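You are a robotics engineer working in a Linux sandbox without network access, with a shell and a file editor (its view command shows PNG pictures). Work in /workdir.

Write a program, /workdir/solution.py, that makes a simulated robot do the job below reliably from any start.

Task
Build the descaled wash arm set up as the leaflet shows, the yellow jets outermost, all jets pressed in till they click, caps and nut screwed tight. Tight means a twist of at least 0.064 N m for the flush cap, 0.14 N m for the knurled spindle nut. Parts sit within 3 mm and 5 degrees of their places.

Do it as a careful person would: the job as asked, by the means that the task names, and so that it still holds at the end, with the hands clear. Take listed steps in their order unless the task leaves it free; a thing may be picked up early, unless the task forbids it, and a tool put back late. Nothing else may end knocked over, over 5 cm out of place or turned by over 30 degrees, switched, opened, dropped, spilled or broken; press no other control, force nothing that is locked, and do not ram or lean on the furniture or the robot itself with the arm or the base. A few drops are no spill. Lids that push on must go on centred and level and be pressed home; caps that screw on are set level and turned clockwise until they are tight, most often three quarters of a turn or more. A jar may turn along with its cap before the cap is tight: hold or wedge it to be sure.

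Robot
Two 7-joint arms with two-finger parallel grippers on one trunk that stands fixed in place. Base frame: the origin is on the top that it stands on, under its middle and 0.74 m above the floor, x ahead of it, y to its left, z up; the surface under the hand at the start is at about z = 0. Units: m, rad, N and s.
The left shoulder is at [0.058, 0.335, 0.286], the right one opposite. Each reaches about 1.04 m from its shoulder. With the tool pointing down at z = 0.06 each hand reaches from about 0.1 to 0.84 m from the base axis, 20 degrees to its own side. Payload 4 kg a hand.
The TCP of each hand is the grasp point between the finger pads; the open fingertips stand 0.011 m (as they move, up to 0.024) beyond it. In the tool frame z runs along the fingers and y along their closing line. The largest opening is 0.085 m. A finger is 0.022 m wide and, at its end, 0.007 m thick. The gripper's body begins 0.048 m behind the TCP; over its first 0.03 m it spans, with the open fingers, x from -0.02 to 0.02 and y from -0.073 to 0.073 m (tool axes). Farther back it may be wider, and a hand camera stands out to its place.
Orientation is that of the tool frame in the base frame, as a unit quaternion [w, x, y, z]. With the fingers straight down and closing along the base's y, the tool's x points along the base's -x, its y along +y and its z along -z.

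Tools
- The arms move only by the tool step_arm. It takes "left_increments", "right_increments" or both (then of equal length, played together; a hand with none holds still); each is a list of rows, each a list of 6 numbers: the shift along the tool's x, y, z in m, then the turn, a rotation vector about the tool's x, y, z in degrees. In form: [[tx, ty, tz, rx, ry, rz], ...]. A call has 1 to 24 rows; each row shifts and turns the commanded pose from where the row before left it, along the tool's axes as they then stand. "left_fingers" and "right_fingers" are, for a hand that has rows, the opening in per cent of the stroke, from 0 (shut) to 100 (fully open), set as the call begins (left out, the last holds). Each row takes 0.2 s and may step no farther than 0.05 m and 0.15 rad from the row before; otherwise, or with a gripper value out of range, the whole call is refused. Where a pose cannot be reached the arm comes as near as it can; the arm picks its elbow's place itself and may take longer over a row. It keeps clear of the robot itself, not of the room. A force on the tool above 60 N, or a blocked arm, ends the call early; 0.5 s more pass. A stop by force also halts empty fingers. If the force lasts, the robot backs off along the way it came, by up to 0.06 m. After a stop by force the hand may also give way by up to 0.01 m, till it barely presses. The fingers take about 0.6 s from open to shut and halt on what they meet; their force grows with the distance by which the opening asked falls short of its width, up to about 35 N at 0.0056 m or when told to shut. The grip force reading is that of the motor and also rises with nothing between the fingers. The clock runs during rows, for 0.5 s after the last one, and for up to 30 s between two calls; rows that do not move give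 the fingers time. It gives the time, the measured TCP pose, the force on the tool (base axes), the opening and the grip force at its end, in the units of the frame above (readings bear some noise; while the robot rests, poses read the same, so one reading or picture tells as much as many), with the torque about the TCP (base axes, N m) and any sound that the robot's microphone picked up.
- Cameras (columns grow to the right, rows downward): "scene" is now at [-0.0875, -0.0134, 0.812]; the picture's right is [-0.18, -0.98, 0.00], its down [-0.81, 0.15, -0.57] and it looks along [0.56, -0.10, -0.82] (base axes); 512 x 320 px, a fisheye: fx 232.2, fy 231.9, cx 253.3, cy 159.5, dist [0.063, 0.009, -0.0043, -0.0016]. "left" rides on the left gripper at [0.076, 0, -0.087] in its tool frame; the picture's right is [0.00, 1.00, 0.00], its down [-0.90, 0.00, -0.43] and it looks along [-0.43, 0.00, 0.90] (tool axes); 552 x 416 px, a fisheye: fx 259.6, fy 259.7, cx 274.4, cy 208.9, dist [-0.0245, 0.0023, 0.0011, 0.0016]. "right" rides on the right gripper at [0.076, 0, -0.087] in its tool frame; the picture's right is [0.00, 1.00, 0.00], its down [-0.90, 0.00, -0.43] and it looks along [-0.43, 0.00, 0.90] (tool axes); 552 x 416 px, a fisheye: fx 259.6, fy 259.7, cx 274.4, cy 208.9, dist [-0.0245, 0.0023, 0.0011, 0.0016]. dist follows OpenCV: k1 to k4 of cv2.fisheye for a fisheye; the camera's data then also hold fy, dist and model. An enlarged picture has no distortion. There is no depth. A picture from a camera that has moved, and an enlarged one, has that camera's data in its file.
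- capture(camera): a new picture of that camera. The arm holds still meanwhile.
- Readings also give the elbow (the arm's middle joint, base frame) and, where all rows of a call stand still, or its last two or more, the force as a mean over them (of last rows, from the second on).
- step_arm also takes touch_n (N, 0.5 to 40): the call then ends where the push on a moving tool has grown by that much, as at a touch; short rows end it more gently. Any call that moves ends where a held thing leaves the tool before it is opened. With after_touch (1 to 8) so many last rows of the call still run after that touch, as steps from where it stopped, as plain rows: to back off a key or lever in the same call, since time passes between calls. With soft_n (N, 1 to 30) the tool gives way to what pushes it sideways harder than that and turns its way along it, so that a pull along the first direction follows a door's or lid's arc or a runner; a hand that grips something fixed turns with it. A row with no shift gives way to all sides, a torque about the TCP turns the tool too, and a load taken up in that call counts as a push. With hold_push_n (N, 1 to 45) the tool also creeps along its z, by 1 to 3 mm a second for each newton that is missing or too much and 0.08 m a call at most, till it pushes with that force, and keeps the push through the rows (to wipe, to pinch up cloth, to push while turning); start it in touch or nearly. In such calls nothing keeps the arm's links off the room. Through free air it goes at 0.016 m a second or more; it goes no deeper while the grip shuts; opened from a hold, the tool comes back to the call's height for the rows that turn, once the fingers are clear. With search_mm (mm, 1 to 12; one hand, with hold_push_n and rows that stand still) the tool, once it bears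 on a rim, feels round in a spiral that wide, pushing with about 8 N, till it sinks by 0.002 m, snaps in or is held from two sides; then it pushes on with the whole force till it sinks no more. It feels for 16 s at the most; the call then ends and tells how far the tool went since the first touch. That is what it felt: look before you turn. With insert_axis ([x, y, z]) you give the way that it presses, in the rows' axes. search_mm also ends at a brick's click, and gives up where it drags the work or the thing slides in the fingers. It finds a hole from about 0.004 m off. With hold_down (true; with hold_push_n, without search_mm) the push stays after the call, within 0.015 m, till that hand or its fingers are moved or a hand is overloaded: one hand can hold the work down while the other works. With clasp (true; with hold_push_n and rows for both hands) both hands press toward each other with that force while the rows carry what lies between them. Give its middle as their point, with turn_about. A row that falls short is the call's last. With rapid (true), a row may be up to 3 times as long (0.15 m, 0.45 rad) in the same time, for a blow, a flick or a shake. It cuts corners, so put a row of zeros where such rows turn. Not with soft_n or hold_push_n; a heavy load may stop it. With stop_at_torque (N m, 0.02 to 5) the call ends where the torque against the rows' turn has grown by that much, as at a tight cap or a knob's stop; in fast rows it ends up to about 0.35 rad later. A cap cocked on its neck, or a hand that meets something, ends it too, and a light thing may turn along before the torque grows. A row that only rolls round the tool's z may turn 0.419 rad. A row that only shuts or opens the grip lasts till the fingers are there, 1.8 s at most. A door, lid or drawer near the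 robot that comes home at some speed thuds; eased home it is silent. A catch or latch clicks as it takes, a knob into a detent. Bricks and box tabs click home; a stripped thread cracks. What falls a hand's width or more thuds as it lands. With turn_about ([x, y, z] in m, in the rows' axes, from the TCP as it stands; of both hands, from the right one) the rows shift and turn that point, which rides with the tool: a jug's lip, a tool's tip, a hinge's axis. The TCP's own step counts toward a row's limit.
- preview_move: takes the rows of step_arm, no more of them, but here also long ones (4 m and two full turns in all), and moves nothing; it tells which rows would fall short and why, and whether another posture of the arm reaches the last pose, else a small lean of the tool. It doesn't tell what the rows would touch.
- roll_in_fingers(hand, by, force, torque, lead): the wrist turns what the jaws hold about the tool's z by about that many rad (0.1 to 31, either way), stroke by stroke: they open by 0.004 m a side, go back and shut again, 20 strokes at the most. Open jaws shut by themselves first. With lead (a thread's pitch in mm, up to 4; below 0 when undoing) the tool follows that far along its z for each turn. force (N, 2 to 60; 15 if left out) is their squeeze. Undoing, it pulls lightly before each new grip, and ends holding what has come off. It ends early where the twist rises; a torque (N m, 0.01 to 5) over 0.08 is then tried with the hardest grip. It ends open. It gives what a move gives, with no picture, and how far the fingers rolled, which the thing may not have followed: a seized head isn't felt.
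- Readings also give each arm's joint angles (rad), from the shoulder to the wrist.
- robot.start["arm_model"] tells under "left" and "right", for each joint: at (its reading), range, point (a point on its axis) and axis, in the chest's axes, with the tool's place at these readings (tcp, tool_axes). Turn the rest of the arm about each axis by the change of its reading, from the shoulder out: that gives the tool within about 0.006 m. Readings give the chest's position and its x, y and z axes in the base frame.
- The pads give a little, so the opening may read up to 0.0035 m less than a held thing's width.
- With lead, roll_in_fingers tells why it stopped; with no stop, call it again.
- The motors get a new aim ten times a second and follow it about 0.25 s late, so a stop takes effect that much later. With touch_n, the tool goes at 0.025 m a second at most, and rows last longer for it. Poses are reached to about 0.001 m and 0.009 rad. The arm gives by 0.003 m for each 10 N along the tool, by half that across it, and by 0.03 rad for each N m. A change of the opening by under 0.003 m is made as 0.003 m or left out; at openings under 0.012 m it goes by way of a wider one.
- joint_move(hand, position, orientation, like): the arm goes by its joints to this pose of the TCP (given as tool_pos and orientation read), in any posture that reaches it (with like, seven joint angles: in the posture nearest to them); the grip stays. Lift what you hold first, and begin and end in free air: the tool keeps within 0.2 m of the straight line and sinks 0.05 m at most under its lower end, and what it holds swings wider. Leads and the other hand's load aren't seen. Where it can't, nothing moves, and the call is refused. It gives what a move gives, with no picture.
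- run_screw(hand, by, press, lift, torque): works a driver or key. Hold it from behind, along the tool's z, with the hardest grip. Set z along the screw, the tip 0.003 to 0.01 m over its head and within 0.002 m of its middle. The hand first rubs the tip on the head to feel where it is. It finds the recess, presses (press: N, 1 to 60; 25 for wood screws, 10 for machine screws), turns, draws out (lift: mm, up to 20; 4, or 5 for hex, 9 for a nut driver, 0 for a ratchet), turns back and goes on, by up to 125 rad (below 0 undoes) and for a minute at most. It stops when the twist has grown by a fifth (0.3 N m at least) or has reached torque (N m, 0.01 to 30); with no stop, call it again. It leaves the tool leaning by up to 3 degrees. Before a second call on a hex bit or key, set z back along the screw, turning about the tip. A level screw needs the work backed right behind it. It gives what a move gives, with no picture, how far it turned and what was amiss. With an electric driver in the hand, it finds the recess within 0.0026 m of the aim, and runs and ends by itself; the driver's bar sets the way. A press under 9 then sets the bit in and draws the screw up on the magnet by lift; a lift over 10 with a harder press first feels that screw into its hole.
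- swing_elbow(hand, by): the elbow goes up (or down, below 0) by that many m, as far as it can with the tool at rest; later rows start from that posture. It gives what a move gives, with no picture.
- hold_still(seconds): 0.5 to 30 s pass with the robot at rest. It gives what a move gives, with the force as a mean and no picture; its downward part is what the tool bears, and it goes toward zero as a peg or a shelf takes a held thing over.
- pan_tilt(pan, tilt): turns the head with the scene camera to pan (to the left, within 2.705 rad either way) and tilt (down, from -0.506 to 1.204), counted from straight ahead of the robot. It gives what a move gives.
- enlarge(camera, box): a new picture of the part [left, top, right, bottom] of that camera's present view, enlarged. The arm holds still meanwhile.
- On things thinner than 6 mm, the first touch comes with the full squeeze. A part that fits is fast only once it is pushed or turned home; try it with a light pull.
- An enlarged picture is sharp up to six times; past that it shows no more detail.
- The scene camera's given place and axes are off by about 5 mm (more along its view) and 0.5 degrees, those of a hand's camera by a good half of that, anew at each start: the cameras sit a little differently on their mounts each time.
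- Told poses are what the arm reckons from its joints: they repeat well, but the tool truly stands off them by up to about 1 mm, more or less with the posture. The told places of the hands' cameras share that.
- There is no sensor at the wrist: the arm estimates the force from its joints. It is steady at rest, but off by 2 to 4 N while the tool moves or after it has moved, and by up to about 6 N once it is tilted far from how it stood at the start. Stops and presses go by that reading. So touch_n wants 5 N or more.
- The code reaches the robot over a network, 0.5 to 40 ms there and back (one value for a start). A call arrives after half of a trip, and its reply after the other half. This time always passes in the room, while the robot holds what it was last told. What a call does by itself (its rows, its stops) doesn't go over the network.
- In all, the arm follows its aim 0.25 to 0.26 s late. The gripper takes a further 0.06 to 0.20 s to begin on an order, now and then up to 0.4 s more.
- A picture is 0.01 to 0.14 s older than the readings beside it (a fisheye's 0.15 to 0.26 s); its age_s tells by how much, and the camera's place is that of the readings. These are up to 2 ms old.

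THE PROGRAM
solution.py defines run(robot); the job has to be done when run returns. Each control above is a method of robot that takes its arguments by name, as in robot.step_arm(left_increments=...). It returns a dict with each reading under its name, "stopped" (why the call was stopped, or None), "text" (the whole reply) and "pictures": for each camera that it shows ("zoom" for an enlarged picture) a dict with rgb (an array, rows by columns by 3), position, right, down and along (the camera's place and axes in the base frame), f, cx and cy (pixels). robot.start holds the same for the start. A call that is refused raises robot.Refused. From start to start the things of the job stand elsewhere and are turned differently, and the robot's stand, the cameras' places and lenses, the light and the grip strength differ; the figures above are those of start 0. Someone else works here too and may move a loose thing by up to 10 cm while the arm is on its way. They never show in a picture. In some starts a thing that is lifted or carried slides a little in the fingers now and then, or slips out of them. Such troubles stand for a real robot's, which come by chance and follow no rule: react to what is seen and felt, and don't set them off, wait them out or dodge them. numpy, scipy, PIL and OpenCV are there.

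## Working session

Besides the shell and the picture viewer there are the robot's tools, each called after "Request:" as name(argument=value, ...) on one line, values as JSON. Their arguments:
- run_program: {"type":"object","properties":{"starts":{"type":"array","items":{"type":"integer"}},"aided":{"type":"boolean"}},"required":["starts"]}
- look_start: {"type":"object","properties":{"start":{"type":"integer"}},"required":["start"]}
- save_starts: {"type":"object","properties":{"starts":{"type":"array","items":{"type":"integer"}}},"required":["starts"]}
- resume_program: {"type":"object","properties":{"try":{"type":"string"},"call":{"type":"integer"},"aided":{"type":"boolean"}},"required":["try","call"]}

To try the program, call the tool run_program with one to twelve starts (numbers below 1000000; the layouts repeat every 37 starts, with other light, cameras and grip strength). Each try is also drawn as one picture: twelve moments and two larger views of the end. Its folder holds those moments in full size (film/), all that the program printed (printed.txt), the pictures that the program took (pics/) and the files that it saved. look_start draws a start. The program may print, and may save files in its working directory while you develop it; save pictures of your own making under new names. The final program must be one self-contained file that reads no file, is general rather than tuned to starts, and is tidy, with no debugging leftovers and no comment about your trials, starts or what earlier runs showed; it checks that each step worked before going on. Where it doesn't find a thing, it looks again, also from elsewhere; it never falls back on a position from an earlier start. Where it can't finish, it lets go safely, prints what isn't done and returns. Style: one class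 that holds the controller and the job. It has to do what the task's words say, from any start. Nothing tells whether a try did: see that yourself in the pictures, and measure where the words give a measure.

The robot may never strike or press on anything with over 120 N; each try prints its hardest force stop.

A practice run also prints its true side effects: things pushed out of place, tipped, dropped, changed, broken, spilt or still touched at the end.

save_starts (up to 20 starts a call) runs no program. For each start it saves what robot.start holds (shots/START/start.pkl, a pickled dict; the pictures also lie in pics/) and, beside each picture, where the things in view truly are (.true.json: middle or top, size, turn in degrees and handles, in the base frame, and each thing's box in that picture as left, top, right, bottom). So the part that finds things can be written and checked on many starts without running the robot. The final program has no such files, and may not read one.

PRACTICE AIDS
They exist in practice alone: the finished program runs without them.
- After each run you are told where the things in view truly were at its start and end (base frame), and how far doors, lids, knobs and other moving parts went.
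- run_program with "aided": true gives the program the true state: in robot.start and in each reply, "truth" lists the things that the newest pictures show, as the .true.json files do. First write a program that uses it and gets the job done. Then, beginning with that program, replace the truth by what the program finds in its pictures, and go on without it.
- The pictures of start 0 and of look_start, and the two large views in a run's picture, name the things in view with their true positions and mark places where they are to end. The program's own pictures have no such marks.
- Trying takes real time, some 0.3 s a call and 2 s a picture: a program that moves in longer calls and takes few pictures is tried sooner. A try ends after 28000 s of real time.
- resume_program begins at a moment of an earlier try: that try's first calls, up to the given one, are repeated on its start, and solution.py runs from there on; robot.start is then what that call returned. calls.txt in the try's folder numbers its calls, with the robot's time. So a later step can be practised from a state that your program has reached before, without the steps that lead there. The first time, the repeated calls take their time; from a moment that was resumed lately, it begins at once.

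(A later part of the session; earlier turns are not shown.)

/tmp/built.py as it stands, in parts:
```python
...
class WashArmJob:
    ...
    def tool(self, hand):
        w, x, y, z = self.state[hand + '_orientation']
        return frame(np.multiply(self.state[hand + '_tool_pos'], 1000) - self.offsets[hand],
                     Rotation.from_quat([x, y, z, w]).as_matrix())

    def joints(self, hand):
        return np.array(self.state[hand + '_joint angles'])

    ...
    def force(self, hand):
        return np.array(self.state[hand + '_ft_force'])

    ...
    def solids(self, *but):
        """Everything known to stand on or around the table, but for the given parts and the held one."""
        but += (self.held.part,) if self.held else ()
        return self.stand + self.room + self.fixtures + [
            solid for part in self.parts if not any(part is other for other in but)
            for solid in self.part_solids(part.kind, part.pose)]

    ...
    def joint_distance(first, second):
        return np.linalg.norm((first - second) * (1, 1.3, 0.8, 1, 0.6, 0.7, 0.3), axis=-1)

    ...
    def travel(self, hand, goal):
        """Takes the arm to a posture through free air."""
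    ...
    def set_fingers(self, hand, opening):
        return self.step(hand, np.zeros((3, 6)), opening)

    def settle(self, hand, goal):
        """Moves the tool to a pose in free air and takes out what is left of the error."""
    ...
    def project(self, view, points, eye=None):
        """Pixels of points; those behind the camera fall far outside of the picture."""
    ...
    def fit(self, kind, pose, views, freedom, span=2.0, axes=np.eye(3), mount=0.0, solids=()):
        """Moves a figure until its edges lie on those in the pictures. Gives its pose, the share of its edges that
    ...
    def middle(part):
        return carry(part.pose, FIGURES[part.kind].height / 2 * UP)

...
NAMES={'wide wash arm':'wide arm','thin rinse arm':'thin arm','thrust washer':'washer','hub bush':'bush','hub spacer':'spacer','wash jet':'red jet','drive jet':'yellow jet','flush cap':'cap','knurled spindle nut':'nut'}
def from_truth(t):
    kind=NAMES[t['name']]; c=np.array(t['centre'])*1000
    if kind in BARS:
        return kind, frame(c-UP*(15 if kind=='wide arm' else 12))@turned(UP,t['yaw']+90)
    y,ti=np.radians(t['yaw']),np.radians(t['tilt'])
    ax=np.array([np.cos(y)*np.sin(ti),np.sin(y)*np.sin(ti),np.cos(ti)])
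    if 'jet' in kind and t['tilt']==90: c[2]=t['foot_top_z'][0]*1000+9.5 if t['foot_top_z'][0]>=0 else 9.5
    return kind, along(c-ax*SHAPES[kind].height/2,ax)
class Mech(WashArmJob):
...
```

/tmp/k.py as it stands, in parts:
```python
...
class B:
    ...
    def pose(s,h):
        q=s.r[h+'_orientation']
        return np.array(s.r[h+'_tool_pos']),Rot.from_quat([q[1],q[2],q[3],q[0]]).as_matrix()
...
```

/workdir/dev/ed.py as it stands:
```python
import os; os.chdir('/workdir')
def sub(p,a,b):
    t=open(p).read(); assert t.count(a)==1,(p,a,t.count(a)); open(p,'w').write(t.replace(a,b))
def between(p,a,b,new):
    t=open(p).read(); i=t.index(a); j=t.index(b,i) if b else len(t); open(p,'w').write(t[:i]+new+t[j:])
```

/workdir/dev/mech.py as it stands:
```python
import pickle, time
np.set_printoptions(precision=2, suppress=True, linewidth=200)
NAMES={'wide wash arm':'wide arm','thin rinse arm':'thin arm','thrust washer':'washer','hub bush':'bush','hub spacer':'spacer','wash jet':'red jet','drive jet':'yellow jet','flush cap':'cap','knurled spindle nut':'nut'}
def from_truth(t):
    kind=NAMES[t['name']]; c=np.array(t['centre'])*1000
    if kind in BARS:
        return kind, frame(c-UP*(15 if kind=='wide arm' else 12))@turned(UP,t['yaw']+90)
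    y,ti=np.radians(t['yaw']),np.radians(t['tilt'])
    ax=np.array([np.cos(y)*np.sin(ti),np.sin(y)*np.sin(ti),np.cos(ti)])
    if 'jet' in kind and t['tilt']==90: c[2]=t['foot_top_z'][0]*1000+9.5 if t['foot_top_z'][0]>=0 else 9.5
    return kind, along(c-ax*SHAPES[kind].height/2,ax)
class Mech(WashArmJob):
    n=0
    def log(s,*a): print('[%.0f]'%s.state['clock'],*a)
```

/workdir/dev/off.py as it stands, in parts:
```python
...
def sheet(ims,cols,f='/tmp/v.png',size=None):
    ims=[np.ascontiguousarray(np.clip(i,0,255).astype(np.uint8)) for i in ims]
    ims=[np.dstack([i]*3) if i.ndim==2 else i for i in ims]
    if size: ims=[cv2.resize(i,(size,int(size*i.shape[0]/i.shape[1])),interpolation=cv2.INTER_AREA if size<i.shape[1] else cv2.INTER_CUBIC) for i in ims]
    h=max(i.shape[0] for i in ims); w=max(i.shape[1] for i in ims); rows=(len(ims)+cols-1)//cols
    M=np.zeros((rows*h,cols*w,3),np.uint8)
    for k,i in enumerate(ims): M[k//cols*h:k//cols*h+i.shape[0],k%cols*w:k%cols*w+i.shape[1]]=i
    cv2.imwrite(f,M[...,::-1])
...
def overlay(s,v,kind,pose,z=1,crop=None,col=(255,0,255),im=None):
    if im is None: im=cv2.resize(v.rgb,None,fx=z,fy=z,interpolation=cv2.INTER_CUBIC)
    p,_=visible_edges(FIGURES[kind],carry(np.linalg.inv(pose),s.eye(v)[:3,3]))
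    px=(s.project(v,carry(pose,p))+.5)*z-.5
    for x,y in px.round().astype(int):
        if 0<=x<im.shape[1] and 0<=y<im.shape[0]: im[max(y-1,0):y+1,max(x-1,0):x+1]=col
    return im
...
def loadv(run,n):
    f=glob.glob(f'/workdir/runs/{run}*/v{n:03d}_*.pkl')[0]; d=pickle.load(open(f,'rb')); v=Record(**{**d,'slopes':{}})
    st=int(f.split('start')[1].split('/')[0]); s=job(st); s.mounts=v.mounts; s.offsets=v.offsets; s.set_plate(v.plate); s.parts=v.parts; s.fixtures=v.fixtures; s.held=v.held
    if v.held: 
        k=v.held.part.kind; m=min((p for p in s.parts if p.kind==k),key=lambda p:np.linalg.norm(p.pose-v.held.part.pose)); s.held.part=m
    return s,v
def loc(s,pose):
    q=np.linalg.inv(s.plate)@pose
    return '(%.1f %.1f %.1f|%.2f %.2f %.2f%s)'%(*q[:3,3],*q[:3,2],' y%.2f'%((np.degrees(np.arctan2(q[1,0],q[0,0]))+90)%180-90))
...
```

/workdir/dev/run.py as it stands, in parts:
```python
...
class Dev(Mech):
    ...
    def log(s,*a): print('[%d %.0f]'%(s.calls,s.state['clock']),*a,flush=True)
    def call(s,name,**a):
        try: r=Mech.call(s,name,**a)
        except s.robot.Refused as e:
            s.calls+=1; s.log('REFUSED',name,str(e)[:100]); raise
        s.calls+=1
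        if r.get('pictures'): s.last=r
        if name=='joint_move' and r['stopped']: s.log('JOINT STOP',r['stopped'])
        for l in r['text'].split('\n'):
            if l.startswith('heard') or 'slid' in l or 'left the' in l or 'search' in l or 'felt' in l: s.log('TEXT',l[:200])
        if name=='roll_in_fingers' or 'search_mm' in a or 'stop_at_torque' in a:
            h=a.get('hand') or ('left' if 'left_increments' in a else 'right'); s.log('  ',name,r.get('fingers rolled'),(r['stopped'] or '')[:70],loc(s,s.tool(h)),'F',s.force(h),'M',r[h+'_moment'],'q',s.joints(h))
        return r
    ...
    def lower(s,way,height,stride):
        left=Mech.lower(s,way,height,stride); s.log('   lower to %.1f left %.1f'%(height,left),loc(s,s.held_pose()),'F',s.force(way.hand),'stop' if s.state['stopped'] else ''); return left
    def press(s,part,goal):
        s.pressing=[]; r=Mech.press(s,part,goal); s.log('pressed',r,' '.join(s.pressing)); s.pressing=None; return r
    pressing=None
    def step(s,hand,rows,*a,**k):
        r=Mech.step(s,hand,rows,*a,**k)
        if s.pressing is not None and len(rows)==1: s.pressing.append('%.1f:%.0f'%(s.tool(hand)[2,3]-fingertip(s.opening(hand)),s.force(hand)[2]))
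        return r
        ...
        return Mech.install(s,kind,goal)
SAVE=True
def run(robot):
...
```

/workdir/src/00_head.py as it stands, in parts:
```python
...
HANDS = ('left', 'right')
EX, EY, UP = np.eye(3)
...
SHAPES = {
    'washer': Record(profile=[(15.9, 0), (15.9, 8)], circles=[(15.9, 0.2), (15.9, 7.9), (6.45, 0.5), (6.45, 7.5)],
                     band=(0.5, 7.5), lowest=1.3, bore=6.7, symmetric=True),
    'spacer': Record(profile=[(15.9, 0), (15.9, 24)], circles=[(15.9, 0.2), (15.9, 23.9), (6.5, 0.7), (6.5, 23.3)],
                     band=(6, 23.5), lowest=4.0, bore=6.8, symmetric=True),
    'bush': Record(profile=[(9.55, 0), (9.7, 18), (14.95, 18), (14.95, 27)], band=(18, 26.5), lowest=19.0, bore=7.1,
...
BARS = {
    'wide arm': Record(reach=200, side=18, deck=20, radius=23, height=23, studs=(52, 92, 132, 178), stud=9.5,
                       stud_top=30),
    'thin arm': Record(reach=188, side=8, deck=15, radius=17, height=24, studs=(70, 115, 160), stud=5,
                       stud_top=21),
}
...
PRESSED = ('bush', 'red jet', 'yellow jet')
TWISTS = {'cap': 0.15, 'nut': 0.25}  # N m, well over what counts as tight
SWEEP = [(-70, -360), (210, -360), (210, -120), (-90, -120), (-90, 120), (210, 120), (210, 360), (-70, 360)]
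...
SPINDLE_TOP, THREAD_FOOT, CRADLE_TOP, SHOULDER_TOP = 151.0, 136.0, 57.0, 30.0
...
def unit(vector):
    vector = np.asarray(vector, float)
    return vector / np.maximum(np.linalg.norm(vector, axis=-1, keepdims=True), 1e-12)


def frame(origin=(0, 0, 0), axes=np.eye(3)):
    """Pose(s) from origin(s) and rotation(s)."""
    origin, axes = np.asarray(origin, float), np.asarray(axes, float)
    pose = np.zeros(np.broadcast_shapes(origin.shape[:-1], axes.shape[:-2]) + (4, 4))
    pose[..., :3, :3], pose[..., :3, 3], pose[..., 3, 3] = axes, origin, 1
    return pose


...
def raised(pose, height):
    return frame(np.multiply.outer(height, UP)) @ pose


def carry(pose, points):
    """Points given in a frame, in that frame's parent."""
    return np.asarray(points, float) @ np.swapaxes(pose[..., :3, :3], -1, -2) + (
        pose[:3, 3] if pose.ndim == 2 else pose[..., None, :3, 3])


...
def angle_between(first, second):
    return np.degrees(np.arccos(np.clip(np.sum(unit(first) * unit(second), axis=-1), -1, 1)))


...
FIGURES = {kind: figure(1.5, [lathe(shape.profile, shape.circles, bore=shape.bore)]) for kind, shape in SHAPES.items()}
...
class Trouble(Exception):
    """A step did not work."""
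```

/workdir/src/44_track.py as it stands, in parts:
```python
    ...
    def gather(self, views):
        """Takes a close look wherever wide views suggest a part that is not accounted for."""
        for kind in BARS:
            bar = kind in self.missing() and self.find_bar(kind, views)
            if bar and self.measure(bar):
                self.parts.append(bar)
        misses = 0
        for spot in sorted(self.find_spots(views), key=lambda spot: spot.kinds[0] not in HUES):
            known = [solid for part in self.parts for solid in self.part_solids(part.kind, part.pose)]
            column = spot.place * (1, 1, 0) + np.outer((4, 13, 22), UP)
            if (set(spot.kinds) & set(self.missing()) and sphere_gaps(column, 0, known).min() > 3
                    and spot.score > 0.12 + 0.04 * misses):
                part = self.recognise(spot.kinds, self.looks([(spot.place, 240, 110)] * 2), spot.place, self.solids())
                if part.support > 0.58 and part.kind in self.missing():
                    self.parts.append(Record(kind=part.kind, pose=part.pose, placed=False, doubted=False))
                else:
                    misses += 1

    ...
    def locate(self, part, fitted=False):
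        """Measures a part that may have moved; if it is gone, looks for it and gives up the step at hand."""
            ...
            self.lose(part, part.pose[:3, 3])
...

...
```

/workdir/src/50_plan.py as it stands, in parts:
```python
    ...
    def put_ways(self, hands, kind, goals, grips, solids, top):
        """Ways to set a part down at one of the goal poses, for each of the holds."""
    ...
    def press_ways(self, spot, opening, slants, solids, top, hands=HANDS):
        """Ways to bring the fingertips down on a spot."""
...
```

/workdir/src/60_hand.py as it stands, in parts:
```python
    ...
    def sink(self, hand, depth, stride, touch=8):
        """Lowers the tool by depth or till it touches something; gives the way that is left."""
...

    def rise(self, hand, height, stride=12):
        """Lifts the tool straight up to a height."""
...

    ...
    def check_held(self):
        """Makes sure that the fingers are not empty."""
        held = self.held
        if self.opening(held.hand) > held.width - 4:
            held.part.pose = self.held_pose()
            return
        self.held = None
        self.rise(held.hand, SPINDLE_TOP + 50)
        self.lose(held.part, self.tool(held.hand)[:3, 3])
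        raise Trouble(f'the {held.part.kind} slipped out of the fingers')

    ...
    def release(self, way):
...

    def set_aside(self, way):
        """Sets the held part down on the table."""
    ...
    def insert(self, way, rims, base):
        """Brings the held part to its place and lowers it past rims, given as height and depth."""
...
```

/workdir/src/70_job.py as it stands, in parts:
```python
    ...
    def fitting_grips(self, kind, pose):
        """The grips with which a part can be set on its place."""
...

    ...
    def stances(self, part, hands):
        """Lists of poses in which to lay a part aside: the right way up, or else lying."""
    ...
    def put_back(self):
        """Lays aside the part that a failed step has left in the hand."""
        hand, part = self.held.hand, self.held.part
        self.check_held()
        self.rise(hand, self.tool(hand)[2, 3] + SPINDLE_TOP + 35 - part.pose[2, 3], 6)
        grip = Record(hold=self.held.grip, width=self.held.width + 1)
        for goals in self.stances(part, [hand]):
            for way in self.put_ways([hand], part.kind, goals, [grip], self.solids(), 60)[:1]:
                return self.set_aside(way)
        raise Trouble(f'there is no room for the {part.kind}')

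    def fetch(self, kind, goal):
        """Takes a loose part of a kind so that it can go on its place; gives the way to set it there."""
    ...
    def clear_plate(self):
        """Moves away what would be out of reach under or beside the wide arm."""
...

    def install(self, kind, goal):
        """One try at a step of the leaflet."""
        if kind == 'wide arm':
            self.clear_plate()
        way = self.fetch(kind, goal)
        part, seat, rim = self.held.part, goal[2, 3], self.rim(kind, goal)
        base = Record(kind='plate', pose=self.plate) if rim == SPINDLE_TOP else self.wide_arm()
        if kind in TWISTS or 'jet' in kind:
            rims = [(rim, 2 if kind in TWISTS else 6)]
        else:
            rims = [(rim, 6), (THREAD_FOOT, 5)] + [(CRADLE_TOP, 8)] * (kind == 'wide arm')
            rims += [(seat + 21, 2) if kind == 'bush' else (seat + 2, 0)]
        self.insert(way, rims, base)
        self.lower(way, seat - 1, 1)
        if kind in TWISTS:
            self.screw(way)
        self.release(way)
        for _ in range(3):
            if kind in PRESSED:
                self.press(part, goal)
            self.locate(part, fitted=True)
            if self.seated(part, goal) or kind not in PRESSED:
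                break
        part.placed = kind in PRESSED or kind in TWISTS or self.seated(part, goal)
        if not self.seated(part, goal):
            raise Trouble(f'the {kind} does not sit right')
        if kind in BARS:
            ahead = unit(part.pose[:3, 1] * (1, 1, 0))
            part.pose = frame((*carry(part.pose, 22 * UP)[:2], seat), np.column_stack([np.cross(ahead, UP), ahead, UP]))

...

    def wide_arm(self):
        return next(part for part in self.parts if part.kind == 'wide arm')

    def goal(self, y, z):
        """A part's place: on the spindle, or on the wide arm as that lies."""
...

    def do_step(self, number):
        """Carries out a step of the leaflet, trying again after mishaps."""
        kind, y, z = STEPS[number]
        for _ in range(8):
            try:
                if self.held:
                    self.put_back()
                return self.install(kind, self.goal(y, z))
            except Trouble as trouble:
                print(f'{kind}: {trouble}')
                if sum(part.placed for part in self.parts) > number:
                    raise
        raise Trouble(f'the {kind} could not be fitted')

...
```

```bash
cd /workdir; cat > /tmp/e.py <<'EOF'
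from ed import *
J='src/70_job.py'; H='src/60_hand.py'
between(J,"    def install(","    def wide_arm",'''    def set_on(self, kind, goal):
        """Fetches a part and sets it on its place; a cap or the nut is started on its thread."""
        if kind == 'wide arm':
            self.clear_plate()
        way = self.fetch(kind, goal)
        part, seat, rim = self.held.part, goal[2, 3], self.rim(kind, goal)
        base = Record(kind='plate', pose=self.plate) if rim == SPINDLE_TOP else self.wide_arm()
        if kind in TWISTS or 'jet' in kind:
            rims = [(rim, 2 if kind in TWISTS else 6)]
        else:
            rims = [(rim, 6), (THREAD_FOOT, 5)] + [(CRADLE_TOP, 8)] * (kind == 'wide arm')
            rims += [(seat + 21, 2) if kind == 'bush' else (seat + 2, 0)]
        self.insert(way, rims, base)
        self.lower(way, seat - 1, 1)
        if kind in TWISTS:
            self.step(way.hand, [(0, 0, 0, 0, 0, 15)] * 8, hold_push_n=7, stop_at_torque=TWISTS[kind])
        self.release(way)
        return part

    def install(self, kind, goal):
        """One try at a step of the leaflet. It goes on from where a former try has left the part."""
        part = next((part for part in self.parts if part.kind == kind and not part.placed
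                     and self.sits(part, goal, STARTED.get(kind, 2.2))), None) or self.set_on(kind, goal)
        fast = self.press(part, goal) if kind in PRESSED else self.tighten(part, goal) if kind in TWISTS else True
        self.locate(part, fitted=True)
        if not self.sits(part, goal, 2.2):
            raise Trouble(f'the {kind} does not sit right')
        if not fast:
            raise Trouble(f'the {kind} is not fast')
        part.placed = True
        if kind in BARS:
            ahead = unit(part.pose[:3, 1] * (1, 1, 0))
            part.pose = frame((*carry(part.pose, 22 * UP)[:2], goal[2, 3]),
                              np.column_stack([np.cross(ahead, UP), ahead, UP]))

    def sits(self, part, goal, height):
        """Whether a part is on its place or at most so far above it."""
        error, half = np.linalg.inv(goal) @ part.pose, FIGURES[part.kind].height / 2 * UP
        x, y, z = carry(error, half) - half
        tilt = angle_between(error[:3, 2], UP)
        if part.kind in BARS:
            straight = tilt < 4 and abs(error[0, 1]) < 0.04
        else:
            straight = min(tilt, 180 - tilt if SHAPES[part.kind].symmetric else tilt) < 5
        return straight and math.hypot(x, y) < 2.5 and -2.5 < z < height

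''')
sub(J,"""                print(f'{kind}: {trouble}')
                if sum(part.placed for part in self.parts) > number:
                    raise
""","""                print(f'{kind}: {trouble}')
""")
sub(J,"""        for goals in self.stances(part, [hand]):
            for way in self.put_ways([hand], part.kind, goals, [grip], self.solids(), 60)[:1]:
                return self.set_aside(way)
""","""        for drop, poses in itertools.product((0, 4, 9, 16), self.stances(part, [hand])):
            for way in self.put_ways([hand], part.kind, raised(np.array(poses), drop), [grip], self.solids(), 60)[:1]:
                return self.set_aside(way)
""")
between(H,"    def press(",None,'''    def handiest(self, ways, task):
        if not ways:
            raise Trouble(f'no hand can {task}')
        return min(ways, key=lambda way: way.cost + 0.3 * self.joint_distance(way.posture, self.joints(way.hand))
                   + (way.hand == self.parked))

    def press(self, part, goal):
        """Presses a jet or a bush home with the fingertips; tells whether it clicked or took the whole force."""
        opening, limit = (16, 42) if part.kind == 'bush' else (0, 50)
        top = carry(goal, SHAPES[part.kind].height * UP)
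        way = self.handiest(self.press_ways(top, opening, (0, 25), self.solids(part), SPINDLE_TOP + 50),
                            f'press the {part.kind}')
        self.travel(way.hand, way.posture)
        self.set_fingers(way.hand, opening)
        self.settle(way.hand, raised(way.pose, self.middle(part)[2] - top[2] + SHAPES[part.kind].height / 2 + 8))
        idle, home = self.force(way.hand)[2], False
        while not home and self.tool(way.hand)[2, 3] > way.pose[2, 3] - 5:
            reply = self.step(way.hand, [np.append(-0.0018 * self.tool(way.hand)[2, :3], (0, 0, 0))])
            home = 'snap' in reply['text'] or 'click' in reply['text'] or self.force(way.hand)[2] - idle > limit
            if reply['stopped']:
                break
        self.rise(way.hand, self.tool(way.hand)[2, 3] + 20, 4)
        self.rise(way.hand, way.pose[2, 3] + way.rise)
        part.pose = goal
        return home

    def tighten(self, part, goal):
        """Screws a cap or the nut down; tells whether it then withstands the twist, twice."""
        grips = self.fitting_grips(part.kind, goal)[:2]
        way = self.handiest(self.put_ways(HANDS, part.kind, [goal], grips, self.solids(part), goal[2, 3] + 45),
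                            f'turn the {part.kind}')
        self.travel(way.hand, way.posture)
        self.set_fingers(way.hand, way.opening)
        self.settle(way.hand, raised(way.pose, 32))
        rolled = []
        if self.sink(way.hand, 27, 2.5, 10) < 2.5:
            while len(rolled) < 6 and sum(rolled) < 17 and sum(angle < 0.15 for angle in rolled[-2:]) < 2:
                rolled.append(self.call('roll_in_fingers', hand=way.hand, by=18 - sum(rolled), force=20,
                                        torque=TWISTS[part.kind], lead=2)['fingers rolled'])
        self.set_fingers(way.hand, way.opening)
        self.rise(way.hand, way.pose[2, 3] + way.rise, 6)
        part.pose = goal
        return sum(angle < 0.15 for angle in rolled[-2:]) == 2
''')
sub(H,"if self.opening(held.hand) > held.width - 4:","if abs(self.opening(held.hand) - held.width) < 4:")
sub('src/00_head.py',"TWISTS = {","STARTED = {'bush': 18, 'red jet': 4, 'yellow jet': 4, 'cap': 5.5, 'nut': 9}  # the height left to press or to screw\nTWISTS = {")
sub('src/44_track.py',"part.support > 0.58","part.support > 0.62")
sub('dev/run.py',"""    pressing=None
""","""    pressing=None
    def tighten(s,part,goal):
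        r=Mech.tighten(s,part,goal); s.log('tightened',r); return r
""")
EOF
./pp /tmp/e.py; ./mk 027_start0 845
```

```text
(no output)
```

```bash
cd /workdir; cat > /tmp/e.py <<'EOF'
from ed import *
sub('dev/run.py',"""    def call(s,name,**a):
""","""    begun=0
    def do_step(s,n):
        s.begun=s.calls; Mech.do_step(s,n)
    def call(s,name,**a):
        if s.calls-s.begun>LIMIT: raise RuntimeError('too long')
""")
sub('dev/run.py',"SAVE=True","SAVE=True; LIMIT=330")
EOF
./pp /tmp/e.py; ./mk 027_start0 845
```

```text
(no output)
```

Request:
resume_program(try="027_start0", call=845, aided=true)

```text
start 0: the program ran to its end; ended at 2630 s after 487 calls; force stops 0; side effects: none; picture: runs/029_start0/film.png
truly, at the start (base frame, m): wide wash arm middle [0.373, -0.03, 0.029], turned -93.0 degrees; thin rinse arm middle [0.443, -0.034, 0.026], turned -93.0 degrees; thrust washer middle [0.531, 0.34, 0.004], turned -180.0 degrees; thrust washer middle [0.171, 0.4, 0.004], turned 118.0 degrees; hub bush middle [0.406, 0.424, 0.014], turned 34.0 degrees; hub bush middle [0.238, 0.294, 0.022], turned 85.0 degrees; hub spacer middle [0.567, 0.177, 0.012], turned 72.0 degrees; drive jet middle [0.163, -0.09, 0.01], turned -24.0 degrees; wash jet middle [0.259, -0.137, 0.02], turned 116.0 degrees; wash jet middle [0.453, -0.434, 0.01], turned 115.0 degrees; wash jet middle [0.254, -0.205, 0.02], turned -86.0 degrees; wash jet middle [0.251, -0.057, 0.02], turned 156.0 degrees; drive jet middle [0.39, -0.314, 0.018], turned -131.0 degrees; flush cap middle [0.403, -0.429, 0.009], turned 18.0 degrees; flush cap middle [0.315, -0.443, 0.009], turned 100.0 degrees; knurled spindle nut middle [0.1, 0.07, 0.011], turned 51.0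 degrees
truly, at the end (base frame, m): wide wash arm middle [0.26, -0.02, 0.053], turned -90.0 degrees; thin rinse arm middle [0.261, -0.02, 0.107], turned -90.0 degrees; thrust washer middle [0.26, -0.02, 0.132], turned 99.0 degrees; hub bush middle [0.26, -0.02, 0.115], turned -70.0 degrees; hub bush middle [0.26, -0.02, 0.058], turned -5.0 degrees; hub spacer middle [0.26, -0.02, 0.083], turned -3.0 degrees; drive jet middle [0.261, 0.112, 0.072], turned 38.0 degrees; wash jet middle [0.26, -0.072, 0.072], turned -12.0 degrees; wash jet middle [0.26, -0.112, 0.072], turned -129.0 degrees; wash jet middle [0.26, 0.032, 0.072], turned 37.0 degrees; wash jet middle [0.261, 0.072, 0.072], turned -10.0 degrees; drive jet middle [0.26, -0.152, 0.072], turned -179.0 degrees; flush cap middle [0.261, 0.158, 0.067], turned 109.0 degrees; flush cap middle [0.259, -0.198, 0.067], turned 130.0 degrees; knurled spindle nut middle [0.26, -0.02, 0.148], turned 24.0 degrees; blue arm rest middle [0.405, -0.032, 0.007], turned -93.0 degrees
 the torque asked for (0.2 0.1 167.9|-0.00 -0.00 -1.00 y67.77) F [-1.1  0.3  1.6] M [-0.06, -0.15, 0.03] q [ 0.55  0.39 -0.58  1.95  0.27  0.88 -0.09]
[1294 2525]    roll_in_fingers 0.035 the twist at the wrist rose to the torque asked for (0.3 0.4 167.9|-0.00 -0.00 -1.00 y63.39) F [0.4 0.7 2.7] M [-0.25, 0.07, 0.04] q [ 0.57  0.38 -0.56  1.95  0.26  0.88 -0.15]
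[1296 2528] tightened True
[1302 2539] measure nut True sup 0.76 v[151, 152] (0.5 0.5 138.4|-0.00 -0.00 1.00 y-0.00) TRUE (-0.0 0.7 137.0|0.00 0.00 1.00 y-0.05)[0.137, 0.159]
nut: the nut does not sit right
[1302 2539] === STEP nut (0.0 -0.0 136.0|0.00 0.00 1.00 y0.00) cpu 14
[1307 2559]    roll_in_fingers 0.017 the twist at the wrist rose to the torque asked for (-0.1 -0.4 167.3|0.00 0.00 -1.00 y53.95) F [-0.7  0.5  2.7] M [-0.2, -0.15, 0.11] q [ 1.02  0.32  0.03  1.98 -0.01  0.85 -0.04]
[1308 2571]    roll_in_fingers 0.017 the twist at the wrist rose to the torque asked for (-0.1 -0.3 167.1|0.00 0.00 -1.00 y48.10) F [-1.9  0.1  1.1] M [-0.16, -0.18, 0.1] q [ 1.03  0.32  0.04  1.98 -0.02  0.85 -0.14]
[1310 2574] tightened True
[1316 2584] measure nut True sup 0.77 v[153, 154] (0.6 0.3 138.6|-0.00 0.00 1.00 y0.00) TRUE (-0.0 0.7 137.0|0.00 0.00 1.00 y-0.05)[0.137, 0.159]
nut: the nut does not sit right
[1316 2584] === STEP nut (0.0 -0.0 136.0|0.00 0.00 1.00 y0.00) cpu 15
[1323 2606]    roll_in_fingers 0.017 the twist at the wrist rose to the torque asked for (-0.4 -0.6 167.3|-0.00 -0.00 -1.00 y51.90) F [-2.6 -0.2  3.6] M [0.03, -0.41, 0.0] q [ 0.97  0.32 -0.03  1.97  0.01  0.85 -0.1 ]
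[1324 2617]    roll_in_fingers 0.035 the twist at the wrist rose to the torque asked for (-0.4 -0.5 167.1|-0.00 -0.00 -1.00 y46.62) F [-0.9 -0.1  2.2] M [-0.05, -0.1, -0.06] q [ 0.98  0.32 -0.02  1.97  0.01  0.85 -0.19]
[1326 2620] tightened True
[1332 2630] measure nut True sup 0.80 v[155, 156] (0.6 0.2 139.1|-0.00 0.00 1.00 y0.00) TRUE (-0.0 0.7 137.0|0.00 0.00 1.00 y-0.05)[0.137, 0.159]
nut: the nut does not sit right
Traceback (most recent call last):
  File "solution.py", line 1880, in run
    try: s.build(); s.log('DONE')
         ~~~~~~~^^
  File "solution.py", line 1773, in build
    self.do_step(number)
    ~~~~~~~~~~~~^^^^^^^^
  File "solution.py", line 1801, in do_step
    s.begun=s.calls; Mech.do_step(s,n)
                     ~~~~~~~~~~~~^^^^^
  File "solution.py", line 1767, in do_step
    raise Trouble(f'the {kind} could not be fitted')
<run_path>.Trouble: the nut could not be fitted
[1332 2630] FAILED
```

```bash
cd /workdir; cut -c1-250 runs/029_start0/printed.txt | head -120
```

```text
[845 1376] === STEP cap (-0.5 -177.9 58.0|0.00 0.00 1.00 y0.00) cpu 0
[845 1376] ASIDE cap (55.4 -423.7 -0.1|-0.00 -0.00 1.00 y-30.07)
[845 1376] take cap right (0, 0) open 44.2 cost 0.5 (55.4 -423.7 -0.1|-0.00 -0.00 1.00 y-30.07)
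[857 1395]    hover fit 0.75 [110] [-0.01  0.26 -0.05] gap 28.1
[865 1410]    grip sup 0.75 v[111] 1 moved [-0.54 -0.22  0.23] [ 0.13 -0.32  0.  ] (119.5 -179.6 24.6|0.00 -0.00 1.00 y-30.16) TRUE (119.8 -179.4 25.0|0.00 0.00 1.00 y-0.05)[0.025, 0.044]
[869 1414]    lower to 5.0 left 0.1 (120.5 -179.7 5.1|0.00 -0.00 1.00 y-30.28) F [-1.8 -0.8  3. ] 
[870 1416]    lower to -1.0 left 0.4 (121.1 -180.3 -0.6|0.00 -0.00 1.00 y-30.16) F [-1.9  0.5  4.4] 
[879 1430] measure cap True sup 0.79 v[112, 113] (120.8 -180.7 0.0|-0.00 -0.00 1.00 y-30.16) TRUE (120.8 -180.4 0.0|0.00 0.00 1.00 y-0.05)[0.0, 0.018]
[879 1430] aside done True
[879 1430] take cap left (0, 1) open 44.2 cost 0.8 (120.8 -180.7 0.0|-0.00 -0.00 1.00 y-30.16)
[896 1467]    hover fit 0.72 [114] [-0.02 -0.12 -0.09] gap 27.7
[902 1472]    grip sup 0.71 v[115] 1 moved [-0.47  0.65  0.32] [-0.03 -0.26 -0.  ] (-12.3 -168.1 91.9|0.00 -0.00 1.00 y-45.10) TRUE (-12.2 -168.3 93.0|0.00 0.00 1.00 y-0.05)[0.093, 0.111]
[905 1474]    base 0.60 (-0.9 -0.3 37.4|0.02 0.00 1.00 y-0.12) spin (-1.2 -178.3 58.1|-0.00 -0.00 1.00 y-45.10)
[906 1476]    lower to 72.0 left -0.3 (-1.2 -178.0 71.7|0.00 -0.00 1.00 y-45.57) F [ 1.5  0.5 -0.1] 
[910 1479]    lower to 65.0 left -1.1 (-1.0 -177.7 63.9|0.01 -0.00 1.00 y-44.95) F [ 1.4 -0.6  0.5] 
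[911 1482]    lower to 57.0 left 4.3 (-1.2 -177.8 61.3|0.00 -0.00 1.00 y-44.95) F [0.6 0.  1.1] stop
[912 1487]    step_arm None  (-0.5 -177.3 88.6|-0.00 0.00 -1.00 y14.54) F [1.4 0.5 6. ] M [0.25, 0.06, 0.05] q [ 0.92  0.89 -0.56  1.34  0.49  1.05  1.33]
[924 1558]    roll_in_fingers 10.28 the twist at the wrist rose to the torque asked for (-0.7 -177.8 86.7|0.00 0.00 -1.00 y-78.61) F [-0.9  0.9  0.7] M [-0.19, -0.3, -0.05] q [ 1.12  0.83 -0.16  1.35  0.15  0.98  0.06]
[925 1569]    roll_in_fingers 0.035 the twist at the wrist rose to the torque asked for (-1.9 -178.4 86.7|0.01 0.00 -1.00 y-84.21) F [0.4 0.4 1.6] M [-0.1, -0.11, -0.01] q [ 1.11  0.83 -0.18  1.35  0.17  0.98  0.13]
[926 1580]    roll_in_fingers 0.035 the twist at the wrist rose to the torque asked for (-1.9 -178.6 86.7|0.01 0.00 -1.00 y87.84) F [0.5 0.  1.4] M [-0.06, 0.06, 0.0] q [ 1.09  0.83 -0.22  1.35  0.21  0.98  0.25]
[928 1584] tightened True
[935 1601] measure cap True sup 0.80 v[116, 117] (-1.1 -177.4 58.2|0.00 0.00 1.00 y-0.00) TRUE (-1.2 -176.3 58.0|0.00 0.00 1.00 y-0.05)[0.058, 0.076]
[935 1601] === STEP cap (-0.0 178.1 58.0|0.00 0.00 1.00 y0.00) cpu 5
[935 1601] take cap right (0, 1) open 44.2 cost 0.7 (143.2 -409.1 -0.5|-0.01 0.00 1.00 y-41.65)
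[950 1632]    hover fit 0.87 [118] [-0.17  0.23  0.02] gap 27.7
[957 1639]    grip sup 0.79 v[119] 1 moved [0.04 0.01 0.14] [ 0.06 -0.74  0.  ] (-7.5 164.4 92.7|0.01 0.00 1.00 y60.22) TRUE (-7.9 164.7 93.0|0.00 0.00 1.00 y-0.05)[0.093, 0.111]
[959 1640]    base 0.51 (-0.7 0.4 37.2|0.02 0.00 1.00 y-0.06) spin (-0.6 178.4 58.0|-0.00 -0.00 1.00 y59.96)
[960 1642]    lower to 72.0 left 0.4 (-0.4 178.3 72.4|-0.00 -0.00 1.00 y60.22) F [-3.   1.4  2.9] 
[964 1646]    lower to 65.0 left -0.5 (-0.0 178.6 64.5|0.00 -0.00 1.00 y59.46) F [-1.9  0.5  3.4] 
[965 1648]    lower to 57.0 left 5.0 (-0.0 178.5 62.0|-0.00 -0.00 1.00 y59.45) F [-2.9  0.7  3.2] stop
[966 1652]    step_arm None  (0.7 178.7 88.5|0.01 0.02 -1.00 y-60.30) F [-2.1  0.7  7.2] M [-0.31, -0.37, 0.0] q [ 1.65  0.86  0.84  1.56 -0.73  1.03 -1.66]
[977 1729]    roll_in_fingers 10.175 the twist at the wrist rose to the torque asked for (0.1 178.2 86.5|-0.00 -0.02 -1.00 y2.01) F [-2.1  0.6  2.5] M [-0.28, -0.43, -0.06] q [ 1.24  0.75  0.1   1.5  -0.08  0.91 -1.08]
[978 1740]    roll_in_fingers 0.017 the twist at the wrist rose to the torque asked for (-0.1 178.2 86.5|-0.00 -0.01 -1.00 y-1.89) F [-2.6  0.4  1.7] M [-0.03, -0.53, -0.02] q [ 1.25  0.75  0.12  1.51 -0.1   0.9  -1.13]
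[979 1752]    roll_in_fingers 0.035 the twist at the wrist rose to the torque asked for (-0.0 178.3 86.5|-0.01 -0.01 -1.00 y-7.39) F [-3.4  1.1  1.5] M [-0.14, -0.61, -0.09] q [ 1.26  0.74  0.14  1.51 -0.12  0.9  -1.21]
[981 1755] tightened True
[988 1768] measure cap True sup 0.75 v[120, 121] (1.0 177.9 58.4|0.00 0.00 1.00 y-0.00) TRUE (1.1 178.7 58.0|0.00 0.00 1.00 y-0.05)[0.058, 0.076]
[988 1768] === STEP spacer (0.0 -0.0 71.0|0.00 0.00 1.00 y0.00) cpu 6
[988 1768] take spacer right (35, 0) open 47.8 cost 0.9 (307.5 196.7 0.3|-0.00 -0.01 1.00 y-60.91)
[1001 1792]    hover fit 0.95 [122] [-0.13  0.08  0.03] gap 31.4
[1007 1799]    grip sup 0.92 v[123] 1 moved [ 0.42 -0.17  0.07] [-0.02 -0.15 -0.02] (-6.3 23.3 176.2|0.00 -0.00 1.00 y-75.18) TRUE (-6.0 23.7 176.0|0.00 0.00 1.00 y-0.05)[0.176, 0.2]
[1010 1802]    base 0.73 (0.0 0.2 0.0|0.00 0.00 1.00 y0.01) spin (0.0 0.2 71.0|0.00 0.00 1.00 y-75.04)
[1011 1803]    lower to 156.0 left -0.1 (0.0 0.6 155.9|0.00 -0.00 1.00 y-74.69) F [-1.1 -0.4  4. ] 
[1015 1807]    lower to 145.0 left 0.1 (-0.4 -0.6 145.1|0.00 0.01 1.00 y-75.31) F [-2.6  0.6  3. ] 
[1016 1808]    lower to 141.0 left -0.1 (-0.3 -0.3 140.9|0.00 0.01 1.00 y-75.31) F [-2.8  0.7  2.8] 
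[1017 1810]    lower to 131.0 left 0.4 (0.0 -0.0 131.4|0.00 0.01 1.00 y-75.20) F [-2.1  1.9  3. ] 
[1018 1813]    lower to 78.0 left 0.1 (0.4 -0.6 78.1|0.00 0.00 1.00 y-75.21) F [-2.2  2.5  4.7] 
[1019 1815]    lower to 73.0 left 0.1 (0.1 -0.3 73.1|0.00 0.01 1.00 y-75.22) F [-1.6  0.7  3.9] 
[1020 1816]    lower to 70.0 left 1.2 (-0.1 -0.2 71.2|0.00 0.01 1.00 y-75.26) F [-0.3 -0.1  6.1] 
[1030 1837] measure spacer True sup 0.86 v[124, 125] (-0.2 0.1 70.7|-0.00 -0.01 1.00 y-75.26) TRUE (-0.0 0.7 71.0|0.00 0.00 1.00 y-0.05)[0.071, 0.095]
[1030 1837] === STEP thin arm (0.0 -0.0 95.0|0.00 0.00 1.00 y0.00) cpu 7
[1030 1837] take thin arm right (0, 1) open 32.0 cost 0.0 (183.2 -13.8 14.5|-0.01 0.00 1.00 y-3.12)
[1042 1857]    hover fit 0.55 [126] [-0.27  0.38 -0.03] gap 15.8
[1048 1863]    grip sup 0.72 v[127] 1 moved [-0.   -0.25 -1.22] [ 0.04 -1.1   0.03] (-54.8 0.2 177.2|-0.00 0.02 1.00 y-0.01) TRUE (-55.0 0.8 176.0|0.00 0.00 1.00 y-0.05)[0.175, 0.2]
[1049 1864]    base 0.67 (0.3 0.5 0.3|0.00 0.00 1.00 y0.02) spin (0.3 0.5 95.3|0.00 0.00 1.00 y0.02)
[1050 1866]    lower to 156.0 left 0.4 (-0.0 0.8 156.4|0.00 -0.00 1.00 y0.16) F [-2.  -0.1  2.2] 
[1054 1870]    lower to 145.0 left 0.4 (0.7 0.6 145.5|0.00 -0.00 1.00 y0.16) F [-0.1  1.3  1.7] 
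[1055 1871]    lower to 141.0 left 0.1 (0.8 1.2 141.1|0.00 -0.00 1.00 y0.16) F [-2.   1.4  1.2] 
[1056 1874]    lower to 131.0 left -0.3 (0.9 0.5 130.7|0.00 -0.00 1.00 y0.16) F [-2.5  1.7  1.7] 
[1057 1875]    lower to 102.0 left 0.4 (1.2 1.0 102.4|0.00 -0.00 1.00 y0.16) F [-0.9 -1.6  3.4] 
[1058 1877]    lower to 97.0 left -0.3 (1.0 0.7 96.7|-0.00 -0.00 1.00 y0.16) F [-2.   0.5  2.1] 
[1059 1878]    lower to 94.0 left 2.4 (1.0 0.7 96.6|-0.00 0.00 1.00 y-0.01) F [-2.5 -0.3  9.1] 
[1072 1899] measure thin arm True sup 0.47 v[128, 129, 130] (1.4 0.1 94.6|-0.02 -0.00 1.00 y0.26) TRUE (1.0 0.7 95.0|0.00 0.00 1.00 y-0.05)[0.095, 0.119]
[1072 1899] === STEP bush (0.0 -0.0 101.0|0.00 0.00 1.00 y0.00) cpu 8
[1072 1899] take bush left (0, 0) open 45.9 cost 1.4 (145.9 444.1 0.5|0.00 0.00 1.00 y-0.05)
[1087 1930]    hover fit 0.85 [131] [ 0.2  -0.21 -0.14] gap 30.0
[1093 1937]    grip sup 0.76 v[132] 1 moved [-2.02 -0.37  0.78] [-0.07 -0.52  0.  ] (15.2 -5.6 175.4|-0.01 0.00 1.00 y-15.09) TRUE (15.0 -5.3 175.5|0.00 0.00 1.00 y-0.05)[0.175, 0.203]
[1096 1939]    base 0.71 (0.0 0.4 -0.1|0.00 0.00 1.00 y0.03) spin (0.0 0.4 100.9|0.00 0.00 1.00 y-15.02)
[1097 1940]    lower to 156.0 left 0.0 (0.3 0.7 156.0|-0.00 -0.00 1.00 y-15.08) F [ 2.1 -1.1 -0.2] 
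[1098 1943]    lower to 145.0 left 0.5 (0.4 0.5 145.5|-0.00 -0.00 1.00 y-15.08) F [ 3.1 -1.1 -0.8] 
[1099 1944]    lower to 141.0 left -0.1 (0.4 0.6 140.9|-0.00 -0.00 1.00 y-15.08) F [ 3.  -1.3 -0.9] 
[1100 1946]    lower to 131.0 left 0.2 (0.3 1.0 131.2|-0.00 0.00 1.00 y-15.08) F [ 2.5 -1.8 -1.1] 
[1101 1946]    lower to 127.0 left -0.4 (0.3 1.0 126.6|-0.00 0.00 1.00 y-15.08) F [ 2.3 -2.3 -1.5] 
[1102 1948]    lower to 120.0 left 0.0 (0.3 0.9 120.0|-0.00 0.00 1.00 y-15.08) F [ 1.4 -2.  -1.5] 
[1103 1953]    lower to 100.0 left 0.7 (-0.1 0.9 100.7|-0.00 0.00 1.00 y-15.07) F [ 0.8 -1.3  1.7] 
[1130 1980] pressed True 136.1:1 135.2:1 134.1:1 132.0:2 130.6:1 128.6:1 127.7:4 127.7:8 127.7:10 127.7:14 127.6:18 127.7:22 127.7:24 127.7:28 127.7:32 127.7:37 127.6:42 127.6:44
[1136 1989] measure bush True sup 0.77 v[133, 134] (0.1 -0.2 101.0|-0.00 -0.00 1.00 y-0.00) TRUE (-0.0 0.7 101.5|0.00 0.00 1.00 y-0.05)[0.101, 0.128]
[1136 1989] === STEP washer (0.0 -0.0 128.0|0.00 0.00 1.00 y0.00) cpu 10
[1136 1989] take washer left (0, 1) open 47.8 cost 1.5 (271.7 360.6 -0.6|-0.02 -0.02 1.00 y-0.07)
[1146 2006]    hover fit 0.89 [135] [-0.13 -0.57  0.12] gap 31.7
[1152 2012]    grip sup 0.65 v[136] 1 moved [0.97 0.4  0.6 ] [-0.06  0.86  0.  ] (-10.0 9.3 176.1|-0.01 0.02 1.00 y-44.84) TRUE (-10.0 9.7 177.0|-0.00 0.02 1.00 y-81.05)[0.177, 0.186]
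[1155 2014]    base 0.66 (-0.1 0.3 -0.1|0.00 0.00 1.00 y-0.02) spin (-0.1 0.3 127.9|0.00 0.00 1.00 y-45.07)
[1156 2016]    lower to 156.0 left -0.6 (-0.0 -0.3 155.4|0.00 -0.00 1.00 y-44.99) F [2.5 0.7 0.9] 
[1160 2020]    lower to 145.0 left 0.1 (0.3 0.5 145.1|0.00 -0.00 1.00 y-44.99) F [1.6 0.3 0.7] 
[1161 2021]    lower to 141.0 left -0.4 (0.3 0.5 140.6|0.00 -0.01 1.00 y-44.99) F [0.8 1.2 1.5] 
[1162 2023]    lower to 131.0 left 0.4 (0.2 0.8 131.4|0.00 -0.01 1.00 y-44.99) F [1.2 0.9 1.1] 
[1163 2024]    lower to 130.0 left 0.2 (0.2 0.7 130.2|0.00 -0.00 1.00 y-44.99) F [1.1 0.9 1.1] 
[1164 2026]    lower to 127.0 left 0.4 (0.2 0.6 127.4|0.00 -0.00 1.00 y-44.99) F [0.6 0.3 2.4] 
[1173 2039] measure washer True sup 0.84 v[137, 138] (0.3 0.2 127.7|-0.01 -0.02 1.00 y-44.98) TRUE (-0.0 0.7 128.0|0.00 0.00 1.00 y-0.05)[0.128, 0.136]
[1173 2039] === STEP nut (0.0 -0.0 136.0|0.00 0.00 1.00 y0.00) cpu 11
[1173 2039] take nut right (0, 1) open 48.0 cost 0.9 (-160.3 90.2 0.0|0.00 -0.00 1.00 y-72.56)
[1188 2075]    hover fit 0.76 [139] [ 0.23 -0.09  0.13] gap 31.7
[1194 2081]    grip sup 0.86 v[140] 1 moved [ 0.51  0.09 -0.66] [-0.17 -0.29 -0.  ] (-7.6 -12.6 177.2|0.00 0.00 1.00 y60.05) TRUE (-8.0 -12.3 176.0|0.00 0.00 1.00 y-0.05)[0.176, 0.198]
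[1197 2083]    base 0.64 (0.1 -0.0 0.0|0.00 0.00 1.00 y-0.01) spin (0.1 -0.0 136.0|0.00 0.00 1.00 y59.94)
[1198 2085]    lower to 156.0 left -0.3 (0.4 0.0 155.7|0.00 -0.00 1.00 y60.05) F [-1.4  0.1  3.1] 
[1202 2089]    lower to 149.0 left -0.9 (-0.4 0.3 148.1|0.00 -0.01 1.00 y60.05) F [-2.   0.5  0.6] 
[1203 2090]    lower to 135.0 left 12.2 (0.1 0.4 147.2|-0.00 -0.01 1.00 y60.11) F [-1.8  0.1  2.8] stop
[1204 2096]    step_arm None  (0.1 0.2 173.7|0.01 0.01 -1.00 y-60.15) F [-2.7 -1.1  4.9] M [-0.06, -0.49, 0.13] q [ 1.31  0.31  0.4   1.98 -0.15  0.87 -1.88]
[1213 2171]    roll_in_fingers 14.137  (0.2 0.3 163.3|-0.01 -0.00 -1.00 y30.22) F [-1.7  1.8  1.2] M [-0.28, -0.44, 0.16] q [ 1.74  0.48  1.04  1.99 -0.51  0.97 -3.06]
[1214 2201]    roll_in_fingers 3.857  (0.1 0.4 162.4|-0.01 -0.00 -1.00 y-10.61) F [-2.   0.8  0.1] M [-0.03, -0.48, 0.01] q [ 1.19  0.34  0.26  1.98 -0.12  0.85 -1.05]
[1216 2204] tightened False
[1222 2214] measure nut True sup 0.76 v[141, 142] (0.3 0.4 142.3|-0.00 0.00 1.00 y0.00) TRUE (-0.0 0.7 141.0|0.00 0.00 1.00 y-0.05)[0.141, 0.163]
nut: the nut does not sit right
[1222 2214] === STEP nut (0.0 -0.0 136.0|0.00 0.00 1.00 y0.00) cpu 12
[1229 2286]    roll_in_fingers 15.882  (0.2 -0.3 163.9|-0.01 0.01 -1.00 y50.00) F [-0.5  2.   2. ] M [-0.31, -0.16, -0.05] q [ 1.44  0.36  0.59  2.   -0.27  0.87 -2.97]
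[1230 2316]    roll_in_fingers 1.641 the twist at the wrist rose to the torque asked for (0.4 -0.1 163.6|0.00 0.01 -1.00 y-52.77) F [-2.4  2.2  2.1] M [-0.33, -0.4, -0.01] q [ 1.17  0.33  0.23  1.99 -0.1   0.83 -1.8 ]
[1232 2319] tightened False
[1238 2330] measure nut True sup 0.71 v[143, 144] (0.8 0.4 138.5|-0.02 0.00 1.00 y0.00) TRUE (-0.0 0.7 137.0|0.00 0.00 1.00 y-0.05)[0.137, 0.159]
nut: the nut does not sit right
[1238 2330] === STEP nut (0.0 -0.0 136.0|0.00 0.00 1.00 y0.00) cpu 13
[1245 2351]    roll_in_fingers 0.035 the twist at the wrist rose to the torque asked for (0.3 0.2 167.6|-0.00 -0.01 -1.00 y52.56) F [-1.8  0.7  3.7] M [-0.22, -0.26, -0.02] q [ 1.46  0.36  0.61  1.98 -0.26  0.89  0.2 ]
[1246 2363]    roll_in_fingers 0.035 the twist at the wrist rose to the torque asked for (0.4 0.2 167.6|-0.00 -0.00 -1.00 y45.12) F [-1.   0.   3.3] M [-0.08, -0.27, 0.08] q [ 1.47  0.36  0.62  1.98 -0.27  0.89  0.08]
[1248 2366] tightened True
[1254 2377] measure nut True sup 0.83 v[145, 146] (0.3 0.5 138.5|0.00 -0.00 1.00 y0.00) TRUE (-0.0 0.7 137.0|0.00 0.00 1.00 y-0.05)[0.137, 0.159]
nut: the nut does not sit right
[1254 2377] === STEP nut (0.0 -0.0 136.0|0.00 0.00 1.00 y0.00) cpu 13
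[1261 2398]    roll_in_fingers 0.017 the twist at the wrist rose to the torque asked for (-0.9 -0.2 166.5|-0.00 -0.00 -1.00 y24.77) F [-0.7  0.   2.4] M [0.05, -0.25, 0.05] q [ 1.47  0.36  0.62  1.99 -0.27  0.88 -0.28]
[1262 2411]    roll_in_fingers 0.209 the twist at the wrist rose to the torque asked for (-0.9 0.0 166.8|-0.01 -0.00 -1.00 y9.24) F [-1.4  0.3  2.7] M [-0.07, -0.34, 0.08] q [ 1.5   0.36  0.67  1.99 -0.29  0.89 -0.52]
[1263 2423]    roll_in_fingers 0.035 the twist at the wrist rose to the torque asked for (-1.3 0.1 166.7|-0.01 -0.00 -1.00 y4.53) F [ 0.7 -0.1  4.3] M [0.07, 0.07, 0.1] q [ 1.51  0.36  0.67  1.99 -0.29  0.89 -0.6 ]
[1264 2435]    roll_in_fingers 0.0 the twist at the wrist rose to the torque asked for (-2.1 0.2 166.4|-0.01 -0.00 -1.00 y2.81) F [-0.8 -0.1  3.1] M [-0.01, -0.08, 0.09] q [ 1.5   0.36  0.66  1.99 -0.29  0.89 -0.64]
[1266 2438] tightened True
```

View /workdir/runs/029_start0/film.png

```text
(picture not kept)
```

```bash
cd /workdir; cat > /tmp/a.py <<'EOF'
from off import *
ims=[];items=[]
for n in (139,140,145,146,151,152):
    s,v=loadv('029',n)
    T=[from_truth(t) for t in v.truth if NAMES.get(t['name'])=='nut'][0][1]
    f=s.fit('nut',T,[v],(2,2,2,2,2,0),2.0)
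    print(n,loc(s,T),loc(s,f.pose),f.support)
    c=s.project(v,carry(T,11*UP)).astype(int); 
    im=overlay(s,v,'nut',f.pose,z=2); a=np.clip(2*c-230,0,1104-460)
    raw=cv2.resize(v.rgb,None,fx=2,fy=2,interpolation=cv2.INTER_CUBIC)
    ims+=[im[a[1]:a[1]+460,a[0]:a[0]+460]]
sheet(ims,3)
EOF
./pp /tmp/a.py
```

```text
139 (-160.0 90.9 0.0|0.00 0.00 1.00 y-0.05) (-160.0 90.4 0.8|-0.00 0.00 1.00 y-0.05) 0.7628560406602235
140 (-8.0 -12.3 176.0|0.00 0.00 1.00 y-0.05) (-7.9 -13.1 175.7|-0.00 -0.01 1.00 y-0.05) 0.7597655215003843
145 (-0.0 0.7 137.0|0.00 0.00 1.00 y-0.05) (-0.1 0.8 138.7|0.00 -0.01 1.00 y-0.05) 0.8836942586395924
146 (-0.0 0.7 137.0|0.00 0.00 1.00 y-0.05) (0.8 0.7 137.5|-0.03 -0.01 1.00 y-0.06) 0.7628536604250442
151 (-0.0 0.7 137.0|0.00 0.00 1.00 y-0.05) (0.7 0.5 138.1|-0.00 -0.00 1.00 y-0.05) 0.7798230925040298
152 (-0.0 0.7 137.0|0.00 0.00 1.00 y-0.05) (0.4 1.5 139.0|-0.01 -0.01 1.00 y-0.06) 0.7482534554822265
```

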